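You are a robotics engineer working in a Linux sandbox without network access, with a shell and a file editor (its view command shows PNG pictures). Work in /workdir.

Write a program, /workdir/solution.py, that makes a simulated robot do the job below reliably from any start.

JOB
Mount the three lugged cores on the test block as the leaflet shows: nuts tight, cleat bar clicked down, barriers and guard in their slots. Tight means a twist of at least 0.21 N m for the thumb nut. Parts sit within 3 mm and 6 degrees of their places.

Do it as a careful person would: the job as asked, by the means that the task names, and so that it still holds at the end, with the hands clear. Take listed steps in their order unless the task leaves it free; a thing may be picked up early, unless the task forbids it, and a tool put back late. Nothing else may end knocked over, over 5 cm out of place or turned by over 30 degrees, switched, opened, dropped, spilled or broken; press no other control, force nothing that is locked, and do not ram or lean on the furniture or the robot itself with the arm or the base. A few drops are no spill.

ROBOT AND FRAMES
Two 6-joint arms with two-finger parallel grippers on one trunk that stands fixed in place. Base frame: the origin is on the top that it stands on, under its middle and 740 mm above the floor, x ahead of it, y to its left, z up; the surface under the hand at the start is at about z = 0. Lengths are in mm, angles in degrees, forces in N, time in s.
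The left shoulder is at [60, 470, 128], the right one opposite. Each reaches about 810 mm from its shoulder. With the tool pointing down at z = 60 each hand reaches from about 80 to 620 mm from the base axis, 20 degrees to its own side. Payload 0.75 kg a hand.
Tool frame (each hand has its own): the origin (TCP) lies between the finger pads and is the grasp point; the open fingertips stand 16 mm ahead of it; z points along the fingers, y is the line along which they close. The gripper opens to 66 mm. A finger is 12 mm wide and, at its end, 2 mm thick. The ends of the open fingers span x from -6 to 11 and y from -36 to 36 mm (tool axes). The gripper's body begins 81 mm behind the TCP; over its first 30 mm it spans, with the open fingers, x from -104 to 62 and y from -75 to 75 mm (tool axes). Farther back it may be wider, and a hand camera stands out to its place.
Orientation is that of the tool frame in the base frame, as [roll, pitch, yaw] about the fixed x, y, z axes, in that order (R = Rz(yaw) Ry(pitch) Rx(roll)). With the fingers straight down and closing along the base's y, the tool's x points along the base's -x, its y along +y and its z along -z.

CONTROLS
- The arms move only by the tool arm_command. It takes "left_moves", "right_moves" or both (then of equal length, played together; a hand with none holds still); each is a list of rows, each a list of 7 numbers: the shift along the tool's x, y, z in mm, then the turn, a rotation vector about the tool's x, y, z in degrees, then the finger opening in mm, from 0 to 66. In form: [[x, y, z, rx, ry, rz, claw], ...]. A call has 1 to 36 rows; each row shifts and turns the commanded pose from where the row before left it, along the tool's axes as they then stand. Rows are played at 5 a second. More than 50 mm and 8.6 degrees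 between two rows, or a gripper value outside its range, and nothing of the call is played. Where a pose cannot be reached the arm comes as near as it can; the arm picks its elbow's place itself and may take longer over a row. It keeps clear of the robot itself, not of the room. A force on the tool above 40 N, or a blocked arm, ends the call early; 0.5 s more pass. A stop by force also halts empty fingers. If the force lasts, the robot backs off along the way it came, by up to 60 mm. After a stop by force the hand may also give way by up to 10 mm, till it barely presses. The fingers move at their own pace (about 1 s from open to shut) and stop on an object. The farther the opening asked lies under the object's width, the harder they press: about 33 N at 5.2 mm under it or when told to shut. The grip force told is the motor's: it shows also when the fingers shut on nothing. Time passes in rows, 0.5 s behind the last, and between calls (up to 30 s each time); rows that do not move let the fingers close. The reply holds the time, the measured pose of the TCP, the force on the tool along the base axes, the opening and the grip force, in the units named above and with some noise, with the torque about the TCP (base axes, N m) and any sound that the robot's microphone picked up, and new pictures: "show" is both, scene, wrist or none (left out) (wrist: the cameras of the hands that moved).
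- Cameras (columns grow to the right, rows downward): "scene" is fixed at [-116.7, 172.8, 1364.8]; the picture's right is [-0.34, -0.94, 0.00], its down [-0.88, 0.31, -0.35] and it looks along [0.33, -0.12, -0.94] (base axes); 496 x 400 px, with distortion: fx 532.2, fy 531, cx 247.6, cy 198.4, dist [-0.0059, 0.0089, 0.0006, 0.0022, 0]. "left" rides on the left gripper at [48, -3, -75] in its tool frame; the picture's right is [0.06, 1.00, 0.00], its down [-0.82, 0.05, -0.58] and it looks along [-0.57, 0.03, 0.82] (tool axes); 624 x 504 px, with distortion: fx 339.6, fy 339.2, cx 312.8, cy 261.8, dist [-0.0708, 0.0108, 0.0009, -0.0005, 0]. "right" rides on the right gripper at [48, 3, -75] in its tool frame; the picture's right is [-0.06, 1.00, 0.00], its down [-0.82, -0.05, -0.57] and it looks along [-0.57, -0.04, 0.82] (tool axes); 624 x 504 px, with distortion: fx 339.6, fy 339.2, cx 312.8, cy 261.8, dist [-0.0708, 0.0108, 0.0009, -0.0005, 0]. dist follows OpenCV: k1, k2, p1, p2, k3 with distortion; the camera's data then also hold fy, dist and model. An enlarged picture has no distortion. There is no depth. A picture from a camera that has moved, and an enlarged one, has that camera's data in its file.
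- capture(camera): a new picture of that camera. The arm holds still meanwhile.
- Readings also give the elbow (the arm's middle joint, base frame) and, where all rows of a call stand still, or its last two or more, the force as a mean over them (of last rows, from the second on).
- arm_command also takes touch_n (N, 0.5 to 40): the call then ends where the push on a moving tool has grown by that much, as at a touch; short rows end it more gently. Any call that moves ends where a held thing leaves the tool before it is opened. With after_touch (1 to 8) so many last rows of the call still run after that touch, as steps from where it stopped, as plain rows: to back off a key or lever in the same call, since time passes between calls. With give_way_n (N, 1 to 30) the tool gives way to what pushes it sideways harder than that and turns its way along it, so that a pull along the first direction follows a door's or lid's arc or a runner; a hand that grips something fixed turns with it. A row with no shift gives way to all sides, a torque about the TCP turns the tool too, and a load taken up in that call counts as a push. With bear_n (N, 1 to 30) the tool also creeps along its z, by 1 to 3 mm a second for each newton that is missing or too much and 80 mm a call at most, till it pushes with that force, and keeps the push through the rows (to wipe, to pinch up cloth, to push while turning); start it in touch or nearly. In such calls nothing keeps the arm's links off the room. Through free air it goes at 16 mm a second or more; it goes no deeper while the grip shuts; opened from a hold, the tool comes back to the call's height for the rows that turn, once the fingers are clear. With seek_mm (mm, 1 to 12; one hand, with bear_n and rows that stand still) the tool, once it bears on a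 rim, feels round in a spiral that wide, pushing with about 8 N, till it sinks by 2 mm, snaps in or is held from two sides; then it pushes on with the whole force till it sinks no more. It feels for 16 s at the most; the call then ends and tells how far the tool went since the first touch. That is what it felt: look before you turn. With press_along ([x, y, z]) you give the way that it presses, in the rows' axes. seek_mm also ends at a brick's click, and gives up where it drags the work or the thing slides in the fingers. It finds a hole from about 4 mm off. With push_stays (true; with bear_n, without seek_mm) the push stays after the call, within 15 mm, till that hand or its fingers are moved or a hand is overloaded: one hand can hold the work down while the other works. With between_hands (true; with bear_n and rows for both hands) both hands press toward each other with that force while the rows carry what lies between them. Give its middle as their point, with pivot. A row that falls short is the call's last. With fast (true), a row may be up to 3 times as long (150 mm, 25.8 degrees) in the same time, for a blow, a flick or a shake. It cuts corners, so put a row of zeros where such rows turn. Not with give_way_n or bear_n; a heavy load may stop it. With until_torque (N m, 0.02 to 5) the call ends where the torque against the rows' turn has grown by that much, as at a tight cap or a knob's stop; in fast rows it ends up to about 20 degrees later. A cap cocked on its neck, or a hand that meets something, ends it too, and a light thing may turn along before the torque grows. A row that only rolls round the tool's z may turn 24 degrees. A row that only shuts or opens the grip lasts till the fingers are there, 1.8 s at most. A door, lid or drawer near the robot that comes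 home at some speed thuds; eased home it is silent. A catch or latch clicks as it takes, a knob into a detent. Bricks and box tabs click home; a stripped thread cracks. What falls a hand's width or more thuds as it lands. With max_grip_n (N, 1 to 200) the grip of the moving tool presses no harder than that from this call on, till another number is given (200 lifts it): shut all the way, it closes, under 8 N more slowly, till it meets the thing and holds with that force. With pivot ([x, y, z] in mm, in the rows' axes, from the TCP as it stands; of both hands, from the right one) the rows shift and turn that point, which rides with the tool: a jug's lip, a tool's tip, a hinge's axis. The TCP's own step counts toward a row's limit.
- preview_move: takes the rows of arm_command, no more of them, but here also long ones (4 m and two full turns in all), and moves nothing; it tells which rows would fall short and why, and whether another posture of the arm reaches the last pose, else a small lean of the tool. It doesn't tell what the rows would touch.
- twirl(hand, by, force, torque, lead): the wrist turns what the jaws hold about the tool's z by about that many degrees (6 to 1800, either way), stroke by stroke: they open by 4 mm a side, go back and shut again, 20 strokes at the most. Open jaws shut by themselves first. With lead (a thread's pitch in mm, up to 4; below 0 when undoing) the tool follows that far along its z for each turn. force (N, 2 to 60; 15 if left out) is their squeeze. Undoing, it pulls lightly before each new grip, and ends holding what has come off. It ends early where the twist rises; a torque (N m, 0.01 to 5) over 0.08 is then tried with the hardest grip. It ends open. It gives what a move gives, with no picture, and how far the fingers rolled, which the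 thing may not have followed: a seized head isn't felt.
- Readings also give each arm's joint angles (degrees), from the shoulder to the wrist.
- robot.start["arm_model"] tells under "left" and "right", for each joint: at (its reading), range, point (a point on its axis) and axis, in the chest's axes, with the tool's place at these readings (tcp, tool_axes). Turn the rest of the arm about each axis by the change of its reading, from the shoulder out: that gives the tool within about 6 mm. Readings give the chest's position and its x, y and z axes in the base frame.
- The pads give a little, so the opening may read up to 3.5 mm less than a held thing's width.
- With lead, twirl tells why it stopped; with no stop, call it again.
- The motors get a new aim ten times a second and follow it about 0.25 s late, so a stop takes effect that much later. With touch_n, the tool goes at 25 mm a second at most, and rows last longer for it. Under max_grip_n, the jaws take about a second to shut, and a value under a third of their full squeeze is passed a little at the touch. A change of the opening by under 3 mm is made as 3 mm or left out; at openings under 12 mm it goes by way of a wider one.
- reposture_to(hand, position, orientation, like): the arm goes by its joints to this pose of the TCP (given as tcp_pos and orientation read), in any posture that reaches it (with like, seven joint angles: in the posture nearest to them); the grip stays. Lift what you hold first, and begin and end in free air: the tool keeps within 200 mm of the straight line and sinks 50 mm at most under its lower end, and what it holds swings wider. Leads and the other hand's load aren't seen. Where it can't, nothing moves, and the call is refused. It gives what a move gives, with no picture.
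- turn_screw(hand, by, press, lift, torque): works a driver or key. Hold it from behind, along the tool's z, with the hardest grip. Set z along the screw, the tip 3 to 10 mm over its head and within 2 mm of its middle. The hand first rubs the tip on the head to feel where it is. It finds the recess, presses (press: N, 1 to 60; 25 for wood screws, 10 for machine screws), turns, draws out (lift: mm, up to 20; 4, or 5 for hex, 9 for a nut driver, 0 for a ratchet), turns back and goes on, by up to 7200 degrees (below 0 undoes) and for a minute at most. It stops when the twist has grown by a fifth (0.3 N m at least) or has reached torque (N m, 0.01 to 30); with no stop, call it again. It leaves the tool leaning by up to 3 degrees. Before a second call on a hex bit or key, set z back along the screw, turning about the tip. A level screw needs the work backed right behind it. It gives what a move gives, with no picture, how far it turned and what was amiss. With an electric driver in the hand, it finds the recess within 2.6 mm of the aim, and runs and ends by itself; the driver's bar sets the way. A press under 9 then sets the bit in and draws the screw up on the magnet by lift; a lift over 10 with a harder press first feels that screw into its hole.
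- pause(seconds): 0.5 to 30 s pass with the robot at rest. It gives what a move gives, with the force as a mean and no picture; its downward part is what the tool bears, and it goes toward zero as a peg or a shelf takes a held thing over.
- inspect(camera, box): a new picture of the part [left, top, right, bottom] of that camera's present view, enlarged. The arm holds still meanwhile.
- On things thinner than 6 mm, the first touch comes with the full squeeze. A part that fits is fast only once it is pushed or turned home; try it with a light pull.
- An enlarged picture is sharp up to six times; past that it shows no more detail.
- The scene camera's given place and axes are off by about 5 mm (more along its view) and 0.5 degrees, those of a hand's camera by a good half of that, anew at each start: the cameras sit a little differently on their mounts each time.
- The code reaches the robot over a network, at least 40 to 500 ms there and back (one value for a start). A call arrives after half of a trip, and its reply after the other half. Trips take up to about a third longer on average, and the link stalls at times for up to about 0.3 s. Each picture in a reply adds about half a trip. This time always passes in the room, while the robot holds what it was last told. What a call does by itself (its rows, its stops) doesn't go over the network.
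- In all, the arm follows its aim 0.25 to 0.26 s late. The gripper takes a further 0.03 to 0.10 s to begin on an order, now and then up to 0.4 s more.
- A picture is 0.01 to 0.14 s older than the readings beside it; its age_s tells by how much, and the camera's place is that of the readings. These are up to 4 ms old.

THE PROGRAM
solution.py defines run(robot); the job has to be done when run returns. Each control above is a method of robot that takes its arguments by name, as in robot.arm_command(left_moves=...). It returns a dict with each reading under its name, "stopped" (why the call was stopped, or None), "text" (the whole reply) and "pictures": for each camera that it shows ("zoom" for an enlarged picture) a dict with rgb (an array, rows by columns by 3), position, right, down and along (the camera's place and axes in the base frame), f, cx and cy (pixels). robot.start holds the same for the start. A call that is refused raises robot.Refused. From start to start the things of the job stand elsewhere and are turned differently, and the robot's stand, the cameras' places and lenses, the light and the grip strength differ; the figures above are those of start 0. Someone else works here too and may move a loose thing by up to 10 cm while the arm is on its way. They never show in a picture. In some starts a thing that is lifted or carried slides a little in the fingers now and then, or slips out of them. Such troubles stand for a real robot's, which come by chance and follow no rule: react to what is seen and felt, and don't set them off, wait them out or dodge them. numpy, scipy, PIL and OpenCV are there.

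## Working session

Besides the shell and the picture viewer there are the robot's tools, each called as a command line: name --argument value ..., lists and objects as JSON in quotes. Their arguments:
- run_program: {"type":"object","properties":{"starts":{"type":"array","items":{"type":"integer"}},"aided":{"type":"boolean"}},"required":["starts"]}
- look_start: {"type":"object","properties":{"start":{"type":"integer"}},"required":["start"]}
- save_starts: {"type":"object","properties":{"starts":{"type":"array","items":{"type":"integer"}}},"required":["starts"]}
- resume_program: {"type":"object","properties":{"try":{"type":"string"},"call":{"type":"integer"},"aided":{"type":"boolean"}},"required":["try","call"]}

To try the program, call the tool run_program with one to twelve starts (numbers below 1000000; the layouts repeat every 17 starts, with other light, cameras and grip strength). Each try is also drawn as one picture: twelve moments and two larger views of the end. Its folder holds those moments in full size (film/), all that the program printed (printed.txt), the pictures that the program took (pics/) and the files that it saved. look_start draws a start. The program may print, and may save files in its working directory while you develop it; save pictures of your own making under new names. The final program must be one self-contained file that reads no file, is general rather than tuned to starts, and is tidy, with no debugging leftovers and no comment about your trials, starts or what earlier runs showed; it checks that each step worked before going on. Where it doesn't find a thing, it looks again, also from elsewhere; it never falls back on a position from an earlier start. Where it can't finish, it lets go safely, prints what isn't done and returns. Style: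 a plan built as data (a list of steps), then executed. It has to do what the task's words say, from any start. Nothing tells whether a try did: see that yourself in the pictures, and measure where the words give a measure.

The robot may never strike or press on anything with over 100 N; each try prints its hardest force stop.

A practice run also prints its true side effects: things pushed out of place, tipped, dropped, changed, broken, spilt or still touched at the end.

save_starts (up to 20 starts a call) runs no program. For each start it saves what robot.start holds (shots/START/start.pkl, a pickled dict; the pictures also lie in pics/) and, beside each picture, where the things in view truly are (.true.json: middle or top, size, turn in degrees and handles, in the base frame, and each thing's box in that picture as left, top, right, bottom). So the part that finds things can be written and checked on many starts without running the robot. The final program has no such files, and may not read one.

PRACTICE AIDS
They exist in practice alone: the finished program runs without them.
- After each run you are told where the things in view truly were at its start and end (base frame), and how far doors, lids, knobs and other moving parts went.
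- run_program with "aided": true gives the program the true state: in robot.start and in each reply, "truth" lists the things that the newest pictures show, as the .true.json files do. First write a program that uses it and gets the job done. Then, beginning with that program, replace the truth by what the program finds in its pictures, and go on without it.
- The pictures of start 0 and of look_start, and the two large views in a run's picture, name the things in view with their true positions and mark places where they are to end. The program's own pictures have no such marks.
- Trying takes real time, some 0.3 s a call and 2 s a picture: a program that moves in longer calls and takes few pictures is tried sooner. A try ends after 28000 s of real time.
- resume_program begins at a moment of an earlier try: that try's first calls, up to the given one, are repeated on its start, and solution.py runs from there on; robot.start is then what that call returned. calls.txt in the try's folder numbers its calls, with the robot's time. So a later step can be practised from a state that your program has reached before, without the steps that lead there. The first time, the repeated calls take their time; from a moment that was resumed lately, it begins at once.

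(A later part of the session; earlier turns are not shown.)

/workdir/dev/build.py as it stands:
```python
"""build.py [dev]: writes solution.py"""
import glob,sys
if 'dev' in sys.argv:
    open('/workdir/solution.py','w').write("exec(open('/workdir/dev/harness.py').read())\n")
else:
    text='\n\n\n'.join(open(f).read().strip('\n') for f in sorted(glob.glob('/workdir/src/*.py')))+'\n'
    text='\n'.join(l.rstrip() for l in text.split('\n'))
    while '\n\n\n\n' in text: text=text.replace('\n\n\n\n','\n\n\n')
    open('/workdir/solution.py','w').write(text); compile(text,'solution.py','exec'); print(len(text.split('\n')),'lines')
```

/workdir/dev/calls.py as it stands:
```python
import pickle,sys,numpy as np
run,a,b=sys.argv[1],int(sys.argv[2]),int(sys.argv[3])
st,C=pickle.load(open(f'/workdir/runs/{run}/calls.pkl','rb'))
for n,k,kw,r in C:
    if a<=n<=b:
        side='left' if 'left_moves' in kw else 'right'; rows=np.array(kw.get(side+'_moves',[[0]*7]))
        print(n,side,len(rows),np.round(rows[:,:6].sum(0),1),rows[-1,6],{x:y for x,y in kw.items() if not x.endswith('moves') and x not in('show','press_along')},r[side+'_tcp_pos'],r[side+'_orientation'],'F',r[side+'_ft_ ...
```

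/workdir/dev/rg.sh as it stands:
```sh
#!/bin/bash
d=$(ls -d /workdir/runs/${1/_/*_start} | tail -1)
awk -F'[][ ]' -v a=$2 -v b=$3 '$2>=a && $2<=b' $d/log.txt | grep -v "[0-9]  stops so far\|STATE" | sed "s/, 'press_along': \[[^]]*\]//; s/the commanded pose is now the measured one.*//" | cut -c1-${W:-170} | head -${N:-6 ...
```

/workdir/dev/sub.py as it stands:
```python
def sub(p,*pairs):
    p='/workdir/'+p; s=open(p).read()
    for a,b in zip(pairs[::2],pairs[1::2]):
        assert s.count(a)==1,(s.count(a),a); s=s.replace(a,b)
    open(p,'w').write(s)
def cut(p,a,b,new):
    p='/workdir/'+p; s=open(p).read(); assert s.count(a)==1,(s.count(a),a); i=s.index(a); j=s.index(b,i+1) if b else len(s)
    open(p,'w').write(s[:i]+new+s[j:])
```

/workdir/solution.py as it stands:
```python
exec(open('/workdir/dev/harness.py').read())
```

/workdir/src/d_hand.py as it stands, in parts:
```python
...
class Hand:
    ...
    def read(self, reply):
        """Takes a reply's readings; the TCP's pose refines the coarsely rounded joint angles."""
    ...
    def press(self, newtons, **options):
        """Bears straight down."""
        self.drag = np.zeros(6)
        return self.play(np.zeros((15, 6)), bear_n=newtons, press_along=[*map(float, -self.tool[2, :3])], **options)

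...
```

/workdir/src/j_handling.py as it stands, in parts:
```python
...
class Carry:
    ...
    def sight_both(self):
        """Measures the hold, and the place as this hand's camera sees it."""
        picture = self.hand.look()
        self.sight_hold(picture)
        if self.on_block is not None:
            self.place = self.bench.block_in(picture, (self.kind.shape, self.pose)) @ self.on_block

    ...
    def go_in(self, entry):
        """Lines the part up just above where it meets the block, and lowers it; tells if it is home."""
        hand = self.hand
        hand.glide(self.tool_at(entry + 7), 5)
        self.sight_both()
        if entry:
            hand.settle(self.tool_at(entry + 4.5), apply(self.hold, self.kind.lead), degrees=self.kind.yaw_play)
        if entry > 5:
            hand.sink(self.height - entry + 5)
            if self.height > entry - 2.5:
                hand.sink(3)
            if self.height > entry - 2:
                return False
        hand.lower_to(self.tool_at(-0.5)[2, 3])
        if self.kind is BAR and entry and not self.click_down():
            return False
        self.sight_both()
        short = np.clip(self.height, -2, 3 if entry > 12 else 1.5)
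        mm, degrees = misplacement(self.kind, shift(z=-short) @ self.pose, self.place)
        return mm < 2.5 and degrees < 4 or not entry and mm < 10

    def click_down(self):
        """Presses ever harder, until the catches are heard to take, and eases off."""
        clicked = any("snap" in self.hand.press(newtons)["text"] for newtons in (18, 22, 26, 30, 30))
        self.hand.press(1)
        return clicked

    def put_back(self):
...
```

```bash
cd /workdir; python3 dev/sm.py 049; python3 dev/build.py; rm -rf dev/src_049; cp -r src dev/src_049
```

```text
049_start113 |red@28 L+ |yell@88 L+ |blue@121 L+ |nut@151 L+ T |nut@262 R+ T |nut@363 R+ T |clea@467 R- [504 heard: pop F [-0.3, ]+ |barr@524 Rr+ L+ |barr@594 R+ |guar@629 L+
049_start114 |red@29 L+ |yell@89 L <93:the yellow core is no longer where it was> |yell@94 L+ |blue@134 L+ |nut@171 R+ T |nut@280 R+ T |nut@395 R+ T |clea@513 R+ |barr@550 R+ |barr@587 R+ |guar@624 L+
049_start115 |red@29 L <74:the red core is no longer where it was> |red@75 L+ |yell@112 L+ |blue@145 R+ |nut@181 L+ T |nut@288 R+ T |nut@393 R+ T |clea@502 R+ |barr@536 R+ |barr@573 R+ |guar@609 L+
049_start116 |red@29 L+ |yell@88 L+ |blue@126 L [STOP139] <139:the blue core slipped out of the fingers> |blue@141 L+ |nut@187 L-+ T |nut@314 Rr+ L+ T |nut@456 R+ T |clea@566 R+ |barr@604 L+ |barr@645 L+ |guar@682 L+
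049_start117 |red@28 L+ |yell@87 L+ |blue@123 L+ |nut@160 R+ T |nut@267 R+ T |nut@377 R+ T |clea@481 R+ |barr@521 R+ |barr@563 R+ |guar@600 L+
049_start118 |red@31 L+ |yell@97 R+ |blue@131 Rr+ R+ |nut@192 R+ T |nut@308 R+ T |nut@423 R+ T |clea@529 R+ |barr@562 R+ |barr@600 R+ |guar@637 L+
2360 lines
```

```bash
cd /workdir; dev/rg.sh 049_113 484 524 | cut -c1-220; python3 dev/calls.py 049_start113 494 506 | cut -c1-220; echo; dev/rg.sh 049_116 200 235 | cut -c1-200
```

```text
[484 1356]  hold (0.2 -0.3 1.9 -0.1 0.4 0.2) 80 95 w 14.9
[484 1356]    block (-0.7 0.9 0.3 0.1 0.0 -0.1) 137 155 part off (-0.8 2.7 51.1 0.8 0.7 0.1)
[486 1358]  hold (0.2 -0.3 1.9 -0.1 0.4 0.2) 81 96 w 14.9
[486 1358]    block (-0.4 0.8 0.6 0.1 -0.0 -0.2) 121 132 part off (-0.6 0.5 27.9 -0.1 -0.2 -0.0)
[488 1359]  hold (0.2 -0.3 1.9 -0.1 0.4 0.2) 84 96 w 14.9
[488 1359]    block (-0.3 0.7 0.4 0.1 0.0 -0.1) 116 130 part off (-0.1 -0.0 24.1 -0.2 0.0 -0.0)
[493 1368]  settled 5 el 53 (0.2 0.5 1.1) (-0.1 -0.1 -0.1)
[497 1373]  lowered 10.0 True F [0.6, -3.5, 18.9]
[498 1376]  pressed 18 (272.8 98.3 93.8 | 86.0 t158.1) [-2.0, -7.0, 19.3]
[499 1380]  pressed 22 (272.7 98.3 93.6 | 85.6 t157.6) [-2.3, -9.6, 22.6]
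[500 1384]  pressed 26 (273.0 98.7 92.7 | 85.2 t157.1) [-1.4, -7.4, 28.3]
[501 1387]  pressed 30 (272.8 101.3 89.0 | 84.5 t156.0) [-2.9, -10.3, 33.4]
[502 1391]  pressed 30 (272.6 101.4 88.7 | 84.3 t155.9) [-2.3, -10.5, 33.1]
[503 1394]   arm_command right  {'bear_n': 1} 15  heard: snap F [-2.4, -7.6, 3.8] T [0.41, 0.07, 0.07] w 14.9
[503 1394]  pressed 1 (272.6 100.9 80.0 | 87.2 t158.3) [-2.4, -7.6, 3.8]
[503 1394]  GO_IN False (3.9 -0.4 -4.4 -0.3 -1.3 -0.3) F [-2.4, -7.6, 3.8]
[504 1396]   arm_command right   8  heard: pop F [-0.3, 0.6, -6.5] T [0.15, -0.01, 0.11] w 14.9
[506 1398]  hold (1.7 -0.4 -3.6 -0.3 0.6 -0.0) 51 98 slid 76 93 w 14.9
[506 1398]    block (-0.6 0.8 0.2 0.1 -0.0 -0.1) 111 123 part off (-1.7 1.3 35.9 0.0 -0.3 0.2)
[508 1401]  hold (1.7 -0.4 -3.6 -0.3 0.6 -0.0) 75 93 w 14.9
[508 1401]    block (-0.3 0.4 0.6 0.1 -0.1 -0.2) 107 121 part off (-0.9 -0.3 18.3 -0.1 0.1 0.1)
[512 1408]  settled 4 el 53 (-0.1 0.3 -0.4) (0.0 0.2 -0.3)
[515 1411]  lowered 1.8 True F [4.2, 9.5, 9.8]
[516 1415]  pressed 18 (272.5 101.6 81.1 | 84.4 t158.2) [-0.8, -4.7, 19.5]
[517 1418]  pressed 22 (272.5 101.7 81.0 | 84.0 t157.9) [-2.0, -7.4, 24.4]
[518 1422]   arm_command right  {'bear_n': 26} 15  heard: snap F [-2.3, -10.0, 28.7] T [-0.65, 0.29, 0.11] w 15.1
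[518 1422]  pressed 26 (272.4 100.9 79.7 | 84.1 t157.7) [-2.3, -10.0, 28.7]
[519 1426]  pressed 1 (272.5 101.3 79.7 | 86.7 t159.0) [-5.4, -16.8, 4.4]
[520 1426]  hold (1.7 -0.4 -3.6 -0.3 0.6 -0.0) 67 93 w 14.9
[520 1426]    block (-0.3 0.4 0.4 -0.2 -0.0 -0.0) 99 108 part off (0.6 -0.2 -0.4 -0.5 -0.4 -0.3)
[520 1426]  GO_IN True (0.6 -0.2 -0.4 -0.5 -0.4 -0.3) F [-5.4, -16.8, 4.4]
[524 1432]  CHECK cleat bar (0.0 -0.0 0.4 -0.0 -0.1 -0.1) 81 113
[524 1432] STEP barrier between red and yellow
494 right 5 [ 4.5  0.3 12.6  0.   0.   0. ] 0.0 {} [268.9, 93.4, 91.1] [-178.9, 18.4, -86.8] F [2.8, 2.8, 9.2] T [-0.25, 0.1, 0.06] w 14.9 
495 right 3 [1.  0.1 2.8 0.  0.  0. ] 0.0 {} [268.9, 93.3, 91.0] [-178.8, 18.6, -86.8] F [4.6, 6.6, 11.0] T [-0.34, 0.1, 0.02] w 14.9 
496 right 4 [2.9 0.2 8.1 0.  0.  0. ] 0.0 {} [268.7, 93.3, 90.9] [-178.6, 19.2, -86.9] F [1.7, -0.8, 16.3] T [-0.41, 0.16, 0.0] w 14.9 
497 right 3 [1.4 0.1 3.8 0.  0.  0. ] 0.0 {} [268.7, 93.2, 90.8] [-178.5, 19.4, -86.9] F [0.6, -3.5, 18.9] T [-0.39, 0.21, 0.02] w 14.9 
498 right 15 [0. 0. 0. 0. 0. 0.] 0.0 {'bear_n': 18} [268.7, 93.2, 90.7] [-178.4, 19.6, -87.0] F [-2.0, -7.0, 19.3] T [-0.36, 0.22, 0.0] w 14.9 
499 right 15 [0. 0. 0. 0. 0. 0.] 0.0 {'bear_n': 22} [268.6, 93.3, 90.4] [-178.3, 20.0, -86.9] F [-2.3, -9.6, 22.6] T [-0.39, 0.27, -0.03] w 15.1 
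500 right 15 [0. 0. 0. 0. 0. 0.] 0.0 {'bear_n': 26} [268.8, 93.7, 89.4] [-178.2, 20.5, -86.8] F [-1.4, -7.4, 28.3] T [-0.46, 0.36, 0.03] w 15.1 
501 right 15 [0. 0. 0. 0. 0. 0.] 0.0 {'bear_n': 30} [268.5, 96.3, 85.6] [-177.9, 21.6, -86.8] F [-2.9, -10.3, 33.4] T [-0.39, 0.37, 0.01] w 15.1 
502 right 15 [0. 0. 0. 0. 0. 0.] 0.0 {'bear_n': 30} [268.3, 96.4, 85.3] [-177.9, 21.7, -86.6] F [-2.3, -10.5, 33.1] T [-0.43, 0.38, 0.05] w 15.1 
503 right 15 [0. 0. 0. 0. 0. 0.] 0.0 {'bear_n': 1} [268.4, 95.6, 76.9] [-178.6, 19.4, -86.7] F [-2.4, -7.6, 3.8] T [0.41, 0.07, 0.07] w 14.9 
504 right 8 [-18.4  -2.7 -46.6   0.7  -1.    0.2] 0.0 {} [266.6, 92.8, 97.6] [-179.6, 17.2, -86.8] F [-0.3, 0.6, -6.5] T [0.15, -0.01, 0.11] w 14.9 
505 right 4 [ -2.3  -4.1 -11.6   0.7  -0.9  -0.5] 0.0 {} [267.3, 94.1, 112.5] [-178.9, 18.6, -86.8] F [5.5, 13.7, -2.7] T [-0.14, 0.14, -0.12] w 14.9 

[200 496]  settled 4 el 53 (0.3 0.4 -0.5) (-0.2 0.6 0.2)
[202 500]  lowered -0.1 True F [1.2, -1.5, 4.0]
[206 506]  hold (-0.6 0.1 0.0 0.1 1.3 -0.4) 51 60 w 27.6
[208 512]  hold (-0.6 0.1 0.0 0.1 1.3 -0.4) 44 58 w 26.0
[208 512]    block (0.1 0.8 -0.0 -0.1 -0.1 0.1) 198 222 part off (0.4 -1.1 56.6 -0.1 0.1 -0.1)
[210 515]  hold (-0.6 0.1 0.0 0.1 1.3 -0.4) 52 59 w 26.0
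[210 515]    block (0.5 1.1 0.1 0.1 -0.1 0.1) 198 225 part off (-2.2 -0.5 18.8 -0.2 0.3 -0.6)
[212 517]  hold (-0.6 0.1 0.0 0.1 1.3 -0.4) 49 59 w 26.0
[212 517]    block (0.4 1.1 -0.2 0.1 -0.1 0.2) 175 204 part off (0.7 1.1 8.8 0.2 0.0 0.3)
[218 529]  settled 6 el 128 (0.7 0.3 0.8) (-0.4 0.6 0.6)
[220 533]  lowered 3.9 True F [-1.8, 0.4, 9.9]
[221 533]  hold (-0.6 0.1 0.0 0.1 1.3 -0.4) 45 58 w 26.0
[221 533]    block (0.4 0.8 -0.2 0.0 -0.1 0.2) 156 185 part off (3.0 -0.6 3.5 0.1 -0.6 -0.4)
[221 533]  GO_IN False (3.0 -0.6 3.5 0.1 -0.6 -0.4) F [-1.8, 0.4, 9.9]
[224 536]  hold (-0.6 0.1 0.0 0.1 1.3 -0.4) 51 59 w 26.0
[224 536]    block (0.4 1.4 -0.2 0.1 -0.0 0.1) 196 215 part off (1.6 -0.4 20.4 -0.2 -0.3 0.2)
[226 539]  hold (-0.6 0.1 0.0 0.1 1.3 -0.4) 47 58 w 26.0
[226 539]    block (0.4 1.1 0.1 0.0 -0.1 0.2) 170 197 part off (-1.8 1.4 7.3 0.3 0.2 0.1)
[229 545]  settled 3 el 129 (-0.5 -0.1 -0.5) (0.1 0.1 0.9)
[231 548]  lowered 1.1 True F [-5.8, 0.2, 11.8]
[232 548]  hold (-0.6 0.1 0.0 0.1 1.3 -0.4) 47 59 w 26.0
[232 548]    block (0.6 1.0 -0.2 0.0 -0.1 0.2) 154 184 part off (-0.1 -0.0 1.0 0.3 0.1 -0.5)
[232 548]  GO_IN True (-0.1 -0.0 1.0 0.3 0.1 -0.5) F [-5.8, 0.2, 11.8]
```

```bash
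cd /workdir; cat > /tmp/e1.py <<'EOF'
exec(open('/workdir/dev/sub.py').read())
sub('src/j_handling.py',
"""        if self.kind is BAR and entry and not self.click_down():
            return False
        self.sight_both()
""",
"""        latches = self.kind is BAR and entry > 0
        if latches and (self.height > entry / 2 or not self.click_down()):
            return False
        self.sight_both()
""",
"        return mm < 2.5 and degrees < 4 or not entry and mm < 10\n",
"        return latches or (mm < 2.5 and degrees < 4) or (not entry and mm < 10)\n",
"""        self.hand.press(1)
        return clicked
""","""        return "snap" in self.hand.press(1)["text"] or clicked
""")
EOF
python3 /tmp/e1.py; python3 dev/build.py; grep -h -A1 "lowered" runs/04[3-9]*/log.txt | grep -B1 "pressed 18" | grep lowered | awk '{print $4}' | sort -n | tr '\n' ' '
```

```text
2360 lines
0.8 1.1 1.2 1.5 1.5 1.5 1.5 1.6 1.6 1.6 1.6 1.6 1.6 1.7 1.7 1.7 1.8 1.8 1.8 1.8 1.8 1.9 1.9 2.0 2.0 2.3 2.5 10.0 
```

run_program --starts '[1000,1001,1002,1003,1004,1005,1006,1007,1008,1009,1010,1011]'

```text
start 1000: the program ran to its end; ended at 2133 s after 765 calls; force stops 0; side effects: none; picture: runs/050_start1000/film.png
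truly, at the start (base frame, mm): lugged core middle [122.0, 139.0, 9.0], turned -13.0 degrees; lugged core middle [486.0, 531.0, 9.0], turned 77.0 degrees; lugged core middle [241.0, 406.0, 9.0], turned -84.0 degrees; phase barrier middle [375.0, -49.0, 42.0], turned -112.0 degrees; phase barrier middle [353.0, -105.0, 42.0], turned -112.0 degrees; terminal guard middle [464.0, 269.0, 47.0], turned 100.0 degrees; thumb nut middle [510.0, -32.0, 9.0], turned -99.0 degrees; thumb nut middle [332.0, -227.0, 9.0], turned 77.0 degrees; thumb nut middle [132.0, -175.0, 9.0], turned -173.0 degrees; cleat bar middle [557.0, -247.0, 12.0], turned 60.0 degrees; slotted plywood holder middle [364.0, -77.0, 13.0], turned -112.0 degrees; leaflet middle [657.0, 195.0, 133.0], turned -90.0 degrees
truly, at the end (base frame, mm): lugged core middle [307.0, 150.0, 41.0], turned -90.0 degrees; lugged core middle [307.0, 75.0, 41.0], turned -90.0 degrees; lugged core middle [308.0, 226.0, 41.0], turned -90.0 degrees; phase barrier middle [370.0, 188.0, 42.0], turned 90.0 degrees; phase barrier middle [371.0, 113.0, 42.0], turned -90.0 degrees; terminal guard middle [371.0, 149.0, 59.0], turned 90.0 degrees; thumb nut middle [370.0, 225.0, 45.0], turned -87.0 degrees; thumb nut middle [370.0, 150.0, 45.0], turned 128.0 degrees; thumb nut middle [370.0, 75.0, 45.0], turned -45.0 degrees; cleat bar middle [265.0, 150.0, 63.0], turned 90.0 degrees

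start 1001: the program ran to its end; ended at 1665 s after 637 calls; force stops 0; side effects: none; picture: runs/050_start1001/film.png
truly, at the start (base frame, mm): lugged core middle [488.0, 52.0, 9.0], turned -27.0 degrees; lugged core middle [355.0, 245.0, 9.0], turned 129.0 degrees; lugged core middle [189.0, 300.0, 9.0], turned 67.0 degrees; phase barrier middle [355.0, -284.0, 42.0], turned -114.0 degrees; phase barrier middle [331.0, -339.0, 42.0], turned -114.0 degrees; terminal guard middle [489.0, 349.0, 47.0], turned 91.0 degrees; thumb nut middle [325.0, -177.0, 9.0], turned 97.0 degrees; thumb nut middle [220.0, -301.0, 9.0], turned 156.0 degrees; thumb nut middle [244.0, -195.0, 9.0], turned -116.0 degrees; cleat bar middle [499.0, -201.0, 12.0], turned -109.0 degrees; slotted plywood holder middle [343.0, -311.0, 13.0], turned -114.0 degrees; leaflet middle [677.0, -11.0, 133.0], turned -87.0 degrees
truly, at the end (base frame, mm): lugged core middle [307.0, 1.0, 41.0], turned -90.0 degrees; lugged core middle [308.0, -76.0, 41.0], turned -90.0 degrees; lugged core middle [307.0, 75.0, 41.0], turned -90.0 degrees; phase barrier middle [371.0, 37.0, 42.0], turned 90.0 degrees; phase barrier middle [371.0, -37.0, 42.0], turned -90.0 degrees; terminal guard middle [371.0, -1.0, 59.0], turned 90.0 degrees; thumb nut middle [370.0, 75.0, 45.0], turned -160.0 degrees; thumb nut middle [370.0, -75.0, 45.0], turned 112.0 degrees; thumb nut middle [370.0, 0.0, 45.0], turned -173.0 degrees; cleat bar middle [265.0, 0.0, 63.0], turned -90.0 degrees; slotted plywood holder middle [342.0, -312.0, 13.0], turned -114.0 degrees

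start 1002: the program ran to its end; ended at 1940 s after 681 calls; force stops 0; side effects: none; picture: runs/050_start1002/film.png
truly, at the start (base frame, mm): lugged core middle [325.0, 160.0, 9.0], turned 130.0 degrees; lugged core middle [80.0, -73.0, 9.0], turned -173.0 degrees; lugged core middle [296.0, 312.0, 9.0], turned -76.0 degrees; phase barrier middle [300.0, -307.0, 42.0], turned -99.0 degrees; phase barrier middle [291.0, -367.0, 42.0], turned -99.0 degrees; terminal guard middle [441.0, 237.0, 47.0], turned 90.0 degrees; thumb nut middle [467.0, -145.0, 9.0], turned 28.0 degrees; thumb nut middle [146.0, -329.0, 9.0], turned -71.0 degrees; thumb nut middle [570.0, -342.0, 9.0], turned -105.0 degrees; cleat bar middle [472.0, -294.0, 12.0], turned 76.0 degrees; slotted plywood holder middle [296.0, -337.0, 13.0], turned -99.0 degrees; leaflet middle [653.0, -97.0, 133.0], turned -90.0 degrees
truly, at the end (base frame, mm): lugged core middle [307.0, -100.0, 41.0], turned -90.0 degrees; lugged core middle [307.0, -175.0, 41.0], turned -90.0 degrees; lugged core middle [307.0, -25.0, 41.0], turned -90.0 degrees; phase barrier middle [369.0, -63.0, 42.0], turned -90.0 degrees; phase barrier middle [371.0, -137.0, 42.0], turned -90.0 degrees; terminal guard middle [370.0, -100.0, 59.0], turned 90.0 degrees; thumb nut middle [370.0, -25.0, 45.0], turned 21.0 degrees; thumb nut middle [370.0, -175.0, 45.0], turned -164.0 degrees; thumb nut middle [370.0, -100.0, 45.0], turned -52.0 degrees; cleat bar middle [265.0, -100.0, 63.0], turned 90.0 degrees; slotted plywood holder middle [295.0, -338.0, 13.0], turned -99.0 degrees

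start 1003: the program ran to its end; ended at 2086 s after 736 calls; force stops 0; side effects: none; picture: runs/050_start1003/film.png
truly, at the start (base frame, mm): lugged core middle [351.0, 230.0, 9.0], turned -73.0 degrees; lugged core middle [132.0, 240.0, 9.0], turned -168.0 degrees; lugged core middle [364.0, 359.0, 9.0], turned -110.0 degrees; phase barrier middle [362.0, -231.0, 42.0], turned -66.0 degrees; phase barrier middle [387.0, -285.0, 42.0], turned -66.0 degrees; terminal guard middle [326.0, 19.0, 47.0], turned -170.0 degrees; thumb nut middle [470.0, -98.0, 9.0], turned -129.0 degrees; thumb nut middle [316.0, -426.0, 9.0], turned -156.0 degrees; thumb nut middle [130.0, -335.0, 9.0], turned -39.0 degrees; cleat bar middle [480.0, -241.0, 12.0], turned 83.0 degrees; slotted plywood holder middle [374.0, -258.0, 13.0], turned -66.0 degrees; leaflet middle [674.0, 36.0, 133.0], turned -90.0 degrees
truly, at the end (base frame, mm): lugged core middle [308.0, 0.0, 41.0], turned -90.0 degrees; lugged core middle [307.0, -74.0, 41.0], turned -90.0 degrees; lugged core middle [308.0, 74.0, 41.0], turned -90.0 degrees; phase barrier middle [370.0, 38.0, 42.0], turned 90.0 degrees; phase barrier middle [370.0, -37.0, 42.0], turned -90.0 degrees; terminal guard middle [370.0, 0.0, 59.0], turned 90.0 degrees; thumb nut middle [370.0, 75.0, 45.0], turned 148.0 degrees; thumb nut middle [370.0, -75.0, 45.0], turned 119.0 degrees; thumb nut middle [370.0, 0.0, 45.0], turned 72.0 degrees; cleat bar middle [265.0, 0.0, 63.0], turned 90.0 degrees; slotted plywood holder middle [374.0, -258.0, 13.0], turned -66.0 degrees

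start 1004: the program ran to its end; ended at 1788 s after 720 calls; force stops 0; side effects: none; picture: runs/050_start1004/film.png
truly, at the start (base frame, mm): lugged core middle [102.0, 179.0, 9.0], turned -82.0 degrees; lugged core middle [292.0, 276.0, 9.0], turned -86.0 degrees; lugged core middle [121.0, 293.0, 9.0], turned -63.0 degrees; phase barrier middle [278.0, -183.0, 42.0], turned -88.0 degrees; phase barrier middle [279.0, -243.0, 42.0], turned -88.0 degrees; terminal guard middle [423.0, 463.0, 47.0], turned 59.0 degrees; thumb nut middle [467.0, 117.0, 9.0], turned -100.0 degrees; thumb nut middle [427.0, -89.0, 9.0], turned 95.0 degrees; thumb nut middle [201.0, -169.0, 9.0], turned 95.0 degrees; cleat bar middle [461.0, -264.0, 12.0], turned 173.0 degrees; slotted plywood holder middle [278.0, -213.0, 13.0], turned -88.0 degrees; leaflet middle [620.0, 109.0, 133.0], turned -89.0 degrees
truly, at the end (base frame, mm): lugged core middle [257.0, 50.0, 41.0], turned -90.0 degrees; lugged core middle [257.0, -25.0, 41.0], turned -90.0 degrees; lugged core middle [257.0, 125.0, 41.0], turned -90.0 degrees; phase barrier middle [320.0, 87.0, 42.0], turned 90.0 degrees; phase barrier middle [320.0, 13.0, 42.0], turned -90.0 degrees; terminal guard middle [320.0, 50.0, 59.0], turned -90.0 degrees; thumb nut middle [320.0, 125.0, 45.0], turned -100.0 degrees; thumb nut middle [320.0, 50.0, 45.0], turned 37.0 degrees; thumb nut middle [320.0, -25.0, 45.0], turned 87.0 degrees; cleat bar middle [215.0, 50.0, 63.0], turned -90.0 degrees; slotted plywood holder middle [278.0, -215.0, 13.0], turned -88.0 degrees

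start 1005: the program ran to its end; ended at 2076 s after 831 calls; force stops 0; side effects: none; picture: runs/050_start1005/film.png
truly, at the start (base frame, mm): lugged core middle [127.0, 154.0, 9.0], turned -88.0 degrees; lugged core middle [375.0, 256.0, 9.0], turned -90.0 degrees; lugged core middle [330.0, 444.0, 9.0], turned -110.0 degrees; phase barrier middle [346.0, -190.0, 42.0], turned -92.0 degrees; phase barrier middle [343.0, -250.0, 42.0], turned -92.0 degrees; terminal guard middle [588.0, 395.0, 47.0], turned -141.0 degrees; thumb nut middle [315.0, -120.0, 9.0], turned 155.0 degrees; thumb nut middle [302.0, -317.0, 9.0], turned -147.0 degrees; thumb nut middle [230.0, -318.0, 9.0], turned 112.0 degrees; cleat bar middle [444.0, -233.0, 12.0], turned 94.0 degrees; slotted plywood holder middle [345.0, -220.0, 13.0], turned -92.0 degrees; leaflet middle [670.0, 36.0, 133.0], turned -89.0 degrees
truly, at the end (base frame, mm): lugged core middle [307.0, 51.0, 41.0], turned -90.0 degrees; lugged core middle [307.0, -25.0, 41.0], turned -90.0 degrees; phase barrier middle [370.0, 88.0, 42.0], turned 90.0 degrees; phase barrier middle [371.0, 13.0, 42.0], turned 90.0 degrees; terminal guard middle [370.0, 50.0, 59.0], turned 90.0 degrees; thumb nut middle [370.0, 125.0, 45.0], turned -140.0 degrees; thumb nut middle [370.0, 50.0, 45.0], turned 112.0 degrees; thumb nut middle [370.0, -25.0, 45.0], turned 60.0 degrees; cleat bar middle [265.0, 50.0, 63.0], turned 90.0 degrees; slotted plywood holder middle [347.0, -219.0, 13.0], turned -93.0 degrees

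start 1006: the program ran to its end; ended at 1848 s after 727 calls; force stops 0; side effects: none; picture: runs/050_start1006/film.png
truly, at the start (base frame, mm): lugged core middle [388.0, -152.0, 9.0], turned -145.0 degrees; lugged core middle [235.0, -220.0, 9.0], turned 60.0 degrees; lugged core middle [226.0, -390.0, 9.0], turned -2.0 degrees; phase barrier middle [66.0, 258.0, 42.0], turned 87.0 degrees; phase barrier middle [70.0, 318.0, 42.0], turned 87.0 degrees; terminal guard middle [15.0, -216.0, 47.0], turned 92.0 degrees; thumb nut middle [320.0, -25.0, 9.0], turned -76.0 degrees; thumb nut middle [27.0, 117.0, 9.0], turned -46.0 degrees; thumb nut middle [354.0, 378.0, 9.0], turned -34.0 degrees; cleat bar middle [420.0, 206.0, 12.0], turned -91.0 degrees; slotted plywood holder middle [68.0, 288.0, 13.0], turned 87.0 degrees
truly, at the end (base frame, mm): lugged core middle [193.0, -1.0, 41.0], turned 90.0 degrees; lugged core middle [192.0, 75.0, 41.0], turned 89.0 degrees; lugged core middle [192.0, -75.0, 41.0], turned 90.0 degrees; phase barrier middle [131.0, -38.0, 42.0], turned 90.0 degrees; phase barrier middle [131.0, 37.0, 42.0], turned 90.0 degrees; terminal guard middle [130.0, 0.0, 59.0], turned 90.0 degrees; thumb nut middle [130.0, -75.0, 45.0], turned -80.0 degrees; thumb nut middle [130.0, 0.0, 45.0], turned -79.0 degrees; thumb nut middle [130.0, 75.0, 45.0], turned -24.0 degrees; cleat bar middle [235.0, 0.0, 63.0], turned -90.0 degrees; slotted plywood holder middle [68.0, 289.0, 13.0], turned 87.0 degrees

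start 1007: the program ran to its end; ended at 1900 s after 793 calls; force stops 0; side effects: none; picture: runs/050_start1007/film.png
truly, at the start (base frame, mm): lugged core middle [256.0, 338.0, 9.0], turned 23.0 degrees; lugged core middle [384.0, 333.0, 9.0], turned -174.0 degrees; lugged core middle [464.0, -25.0, 9.0], turned -7.0 degrees; phase barrier middle [315.0, -196.0, 42.0], turned -100.0 degrees; phase barrier middle [304.0, -255.0, 42.0], turned -100.0 degrees; terminal guard middle [464.0, 375.0, 47.0], turned 91.0 degrees; thumb nut middle [174.0, 6.0, 9.0], turned -63.0 degrees; thumb nut middle [203.0, -264.0, 9.0], turned -3.0 degrees; thumb nut middle [575.0, -252.0, 9.0], turned 14.0 degrees; cleat bar middle [443.0, -231.0, 12.0], turned -93.0 degrees; slotted plywood holder middle [309.0, -226.0, 13.0], turned -100.0 degrees; leaflet middle [639.0, 108.0, 133.0], turned -89.0 degrees
truly, at the end (base frame, mm): lugged core middle [308.0, 0.0, 41.0], turned -90.0 degrees; lugged core middle [307.0, -75.0, 41.0], turned -90.0 degrees; lugged core middle [308.0, 74.0, 41.0], turned -90.0 degrees; phase barrier middle [370.0, 37.0, 42.0], turned 90.0 degrees; phase barrier middle [370.0, -38.0, 42.0], turned -90.0 degrees; terminal guard middle [371.0, 0.0, 59.0], turned -90.0 degrees; thumb nut middle [370.0, 75.0, 45.0], turned 77.0 degrees; thumb nut middle [370.0, 0.0, 45.0], turned -59.0 degrees; thumb nut middle [370.0, -75.0, 45.0], turned -16.0 degrees; cleat bar middle [265.0, 0.0, 63.0], turned -90.0 degrees; slotted plywood holder middle [310.0, -225.0, 13.0], turned -100.0 degrees

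start 1008: the program ran to its end; ended at 1718 s after 695 calls; force stops 0; side effects: none; picture: runs/050_start1008/film.png
truly, at the start (base frame, mm): lugged core middle [308.0, 343.0, 9.0], turned 93.0 degrees; lugged core middle [245.0, 414.0, 9.0], turned -87.0 degrees; lugged core middle [206.0, 521.0, 9.0], turned -28.0 degrees; phase barrier middle [258.0, -72.0, 42.0], turned -77.0 degrees; phase barrier middle [271.0, -130.0, 42.0], turned -77.0 degrees; terminal guard middle [465.0, 565.0, 47.0], turned -10.0 degrees; thumb nut middle [288.0, -206.0, 9.0], turned -70.0 degrees; thumb nut middle [106.0, -94.0, 9.0], turned 140.0 degrees; thumb nut middle [176.0, -145.0, 9.0], turned 93.0 degrees; cleat bar middle [449.0, 144.0, 12.0], turned 113.0 degrees; slotted plywood holder middle [264.0, -101.0, 13.0], turned -77.0 degrees; leaflet middle [634.0, 180.0, 133.0], turned -90.0 degrees
truly, at the end (base frame, mm): lugged core middle [257.0, 150.0, 41.0], turned -90.0 degrees; lugged core middle [257.0, 74.0, 41.0], turned -90.0 degrees; lugged core middle [257.0, 226.0, 41.0], turned -90.0 degrees; phase barrier middle [321.0, 187.0, 42.0], turned -90.0 degrees; phase barrier middle [321.0, 113.0, 42.0], turned 90.0 degrees; terminal guard middle [320.0, 151.0, 59.0], turned -90.0 degrees; thumb nut middle [320.0, 75.0, 45.0], turned -108.0 degrees; thumb nut middle [320.0, 225.0, 45.0], turned 78.0 degrees; thumb nut middle [320.0, 150.0, 45.0], turned 126.0 degrees; cleat bar middle [215.0, 150.0, 63.0], turned 90.0 degrees

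start 1009: the program ran to its end; ended at 1776 s after 708 calls; force stops 0; side effects: none; picture: runs/050_start1009/film.png
truly, at the start (base frame, mm): lugged core middle [117.0, -71.0, 9.0], turned -160.0 degrees; lugged core middle [287.0, 130.0, 9.0], turned -113.0 degrees; lugged core middle [141.0, 217.0, 9.0], turned -141.0 degrees; phase barrier middle [393.0, -321.0, 42.0], turned -93.0 degrees; phase barrier middle [389.0, -380.0, 42.0], turned -93.0 degrees; terminal guard middle [485.0, 112.0, 47.0], turned 96.0 degrees; thumb nut middle [118.0, -270.0, 9.0], turned -132.0 degrees; thumb nut middle [244.0, -332.0, 9.0], turned -119.0 degrees; thumb nut middle [490.0, -160.0, 9.0], turned 18.0 degrees; cleat bar middle [336.0, -243.0, 12.0], turned 1.0 degrees; slotted plywood holder middle [391.0, -350.0, 13.0], turned -93.0 degrees
truly, at the end (base frame, mm): lugged core middle [306.0, -99.0, 41.0], turned -90.0 degrees; lugged core middle [307.0, -174.0, 41.0], turned -90.0 degrees; lugged core middle [306.0, -25.0, 41.0], turned -90.0 degrees; phase barrier middle [370.0, -63.0, 42.0], turned -90.0 degrees; phase barrier middle [370.0, -138.0, 42.0], turned -90.0 degrees; terminal guard middle [370.0, -100.0, 59.0], turned 90.0 degrees; thumb nut middle [370.0, -175.0, 45.0], turned 148.0 degrees; thumb nut middle [370.0, -100.0, 45.0], turned -164.0 degrees; thumb nut middle [370.0, -25.0, 45.0], turned -21.0 degrees; cleat bar middle [265.0, -100.0, 63.0], turned 90.0 degrees; slotted plywood holder middle [391.0, -350.0, 13.0], turned -93.0 degrees

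start 1010: the program ran to its end; ended at 2087 s after 763 calls; force stops 0; side effects: none; picture: runs/050_start1010/film.png
truly, at the start (base frame, mm): lugged core middle [482.0, 135.0, 9.0], turned -14.0 degrees; lugged core middle [202.0, 175.0, 9.0], turned -9.0 degrees; lugged core middle [409.0, 277.0, 9.0], turned 60.0 degrees; phase barrier middle [347.0, -92.0, 42.0], turned -78.0 degrees; phase barrier middle [360.0, -151.0, 42.0], turned -78.0 degrees; terminal guard middle [493.0, 498.0, 47.0], turned -22.0 degrees; thumb nut middle [450.0, -250.0, 9.0], turned -6.0 degrees; thumb nut middle [191.0, -178.0, 9.0], turned 143.0 degrees; thumb nut middle [144.0, 77.0, 9.0], turned 9.0 degrees; cleat bar middle [136.0, -302.0, 12.0], turned -47.0 degrees; slotted plywood holder middle [353.0, -121.0, 13.0], turned -78.0 degrees; leaflet middle [650.0, 77.0, 133.0], turned -89.0 degrees
truly, at the end (base frame, mm): lugged core middle [308.0, 100.0, 41.0], turned -90.0 degrees; lugged core middle [308.0, 25.0, 41.0], turned -90.0 degrees; lugged core middle [307.0, 175.0, 41.0], turned -90.0 degrees; phase barrier middle [369.0, 138.0, 42.0], turned 90.0 degrees; phase barrier middle [370.0, 63.0, 42.0], turned -90.0 degrees; terminal guard middle [371.0, 99.0, 59.0], turned -90.0 degrees; thumb nut middle [370.0, 25.0, 45.0], turned -20.0 degrees; thumb nut middle [370.0, 100.0, 45.0], turned -104.0 degrees; thumb nut middle [370.0, 175.0, 45.0], turned -25.0 degrees; cleat bar middle [265.0, 100.0, 63.0], turned -90.0 degrees

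start 1011: the program ran to its end; ended at 1801 s after 659 calls; force stops 0; side effects: none; picture: runs/050_start1011/film.png
truly, at the start (base frame, mm): lugged core middle [370.0, 201.0, 9.0], turned -75.0 degrees; lugged core middle [332.0, 270.0, 9.0], turned -95.0 degrees; lugged core middle [207.0, 412.0, 9.0], turned 133.0 degrees; phase barrier middle [286.0, -214.0, 42.0], turned -110.0 degrees; phase barrier middle [266.0, -270.0, 42.0], turned -110.0 degrees; terminal guard middle [495.0, 391.0, 47.0], turned 74.0 degrees; thumb nut middle [204.0, -11.0, 9.0], turned 15.0 degrees; thumb nut middle [162.0, -244.0, 9.0], turned -93.0 degrees; thumb nut middle [172.0, -149.0, 9.0], turned 83.0 degrees; cleat bar middle [481.0, -97.0, 12.0], turned 71.0 degrees; slotted plywood holder middle [276.0, -242.0, 13.0], turned -110.0 degrees; leaflet middle [665.0, -6.0, 133.0], turned -89.0 degrees
truly, at the end (base frame, mm): lugged core middle [307.0, 1.0, 41.0], turned -90.0 degrees; lugged core middle [307.0, -74.0, 41.0], turned -90.0 degrees; lugged core middle [308.0, 75.0, 41.0], turned -90.0 degrees; phase barrier middle [369.0, 37.0, 42.0], turned 90.0 degrees; phase barrier middle [369.0, -38.0, 42.0], turned -90.0 degrees; terminal guard middle [371.0, -1.0, 59.0], turned -90.0 degrees; thumb nut middle [370.0, 75.0, 45.0], turned -29.0 degrees; thumb nut middle [370.0, -75.0, 45.0], turned -163.0 degrees; thumb nut middle [370.0, 0.0, 45.0], turned -18.0 degrees; cleat bar middle [265.0, 0.0, 63.0], turned 90.0 degrees; slotted plywood holder middle [275.0, -243.0, 13.0], turned -111.0 degrees
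```

View /workdir/runs/050_start1005/film.png

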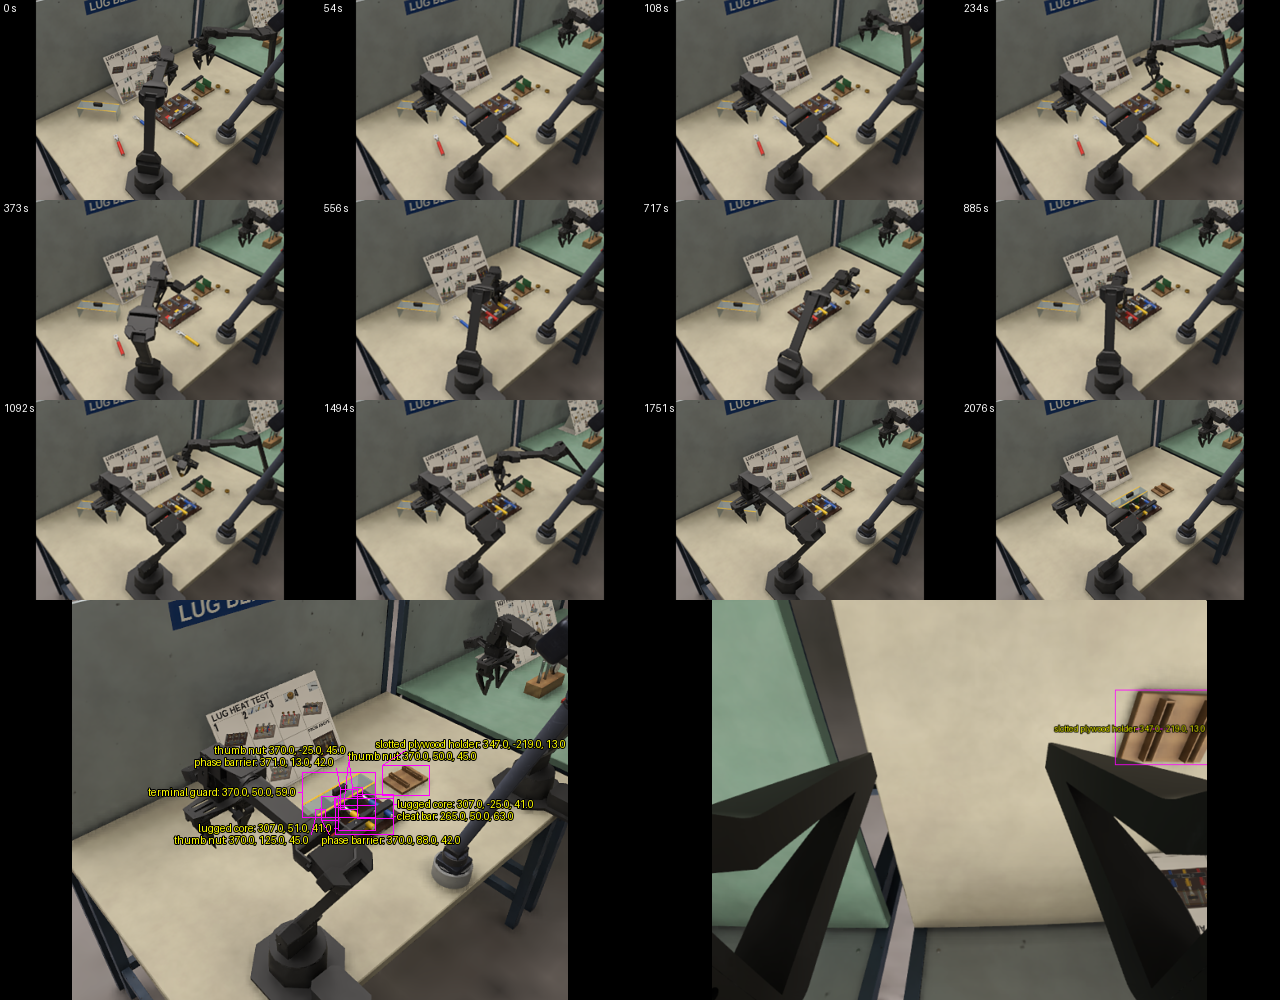

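```bash
cd /workdir; cat runs/050_*/printed.txt; head -5 runs/050_start1005/calls.txt | cut -c1-200; grep -c . runs/050_start1005/calls.txt; grep -il "slip\|left the tool\|thud" runs/050_*/calls.txt; ls runs/050_start1005 runs/050_start1005/film; ls runs/050_start1005/pics | tail -4
```

```text
1 4.5 s arm_command
2 9.1 s arm_command
3 9.3 s capture
4 14.5 s arm_command
5 14.7 s capture
831
runs/050_start1005:
calls.txt
film
film.png
pics
printed.txt
solution.py

runs/050_start1005/film:
00_0s.png
01_54s.png
02_108s.png
03_234s.png
04_373s.png
05_556s.png
06_717s.png
07_885s.png
08_1092s.png
09_1494s.png
10_1751s.png
11_2076s.png
885_left.json
885_left.png
889_left.json
889_left.png
```

View /workdir/runs/050_start1005/pics/889_left.png

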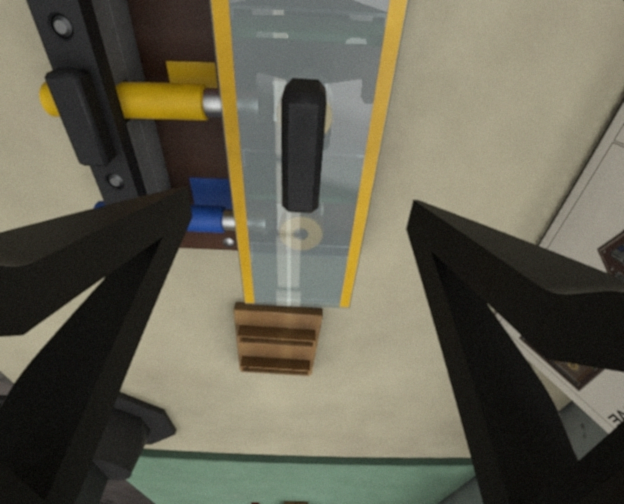

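```bash
cd /workdir; cat dev/slips.py; ls runs/050_start1005/pics | grep scene.png | tail -3
```

```text
"""experiment: the real job, with a forced slip in the chosen steps"""
SLIP=[None]; RNG=[None]; CHOSEN=[range(10)]; SPAN=[(10,48)]
_play=Hand.play
def play(self,rows,**o):
    if self.held and SLIP[0] is not None and not o and self.opening==0:
        if SLIP[0]<len(rows):
            k=SLIP[0]; SLIP[0]=None; w=min(self.width+8,66); part=self.held[0]
            rs=[[*map(float,r),0.] for r in rows[:k]]+[[*map(float,r),w] for r in rows[k:k+3]]+[[0]*6+[w]]*2
            self.read(self.robot.arm_command(**{f'{self.side}_moves':rs[:36]},show='none')); log('DROP',part.kind.name,P(self.tool@self.held[1]))
            self.read(self.robot.arm_command(**{f'{self.side}_moves':[[0]*6+[w]]*3},show='none'))
            self.held=None; self.opening=w; raise Trouble(f"the {part.kind.name} slipped out of the fingers")
        SLIP[0]-=len(rows)
    return _play(self,rows,**o)
Hand.play=play
def _arm(b,step):
    i=[s is step for s in PLAN].index(True); seed=int(abs(b.block[0,3])*1000)%100000
    SLIP[0]=int(np.random.default_rng(seed+i).integers(*SPAN[0])) if i in CHOSEN[0] else None
ON_STEP.append(_arm)
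wrap_fn('bring',before=lambda b,part,place,k=(): save_state(b,f'b{REC.n}') if part.fallen else None)
753_scene.png
797_scene.png
844_scene.png
```

```bash
cd /workdir; python3 -c "
import cv2
a=cv2.imread('runs/050_start1005/pics/844_scene.png'); print(a.shape)
cv2.imwrite('v/a.png',cv2.resize(a[60:260,130:400],None,fx=3.5,fy=3.5,interpolation=cv2.INTER_CUBIC))"
```

```text
(400, 496, 3)
```

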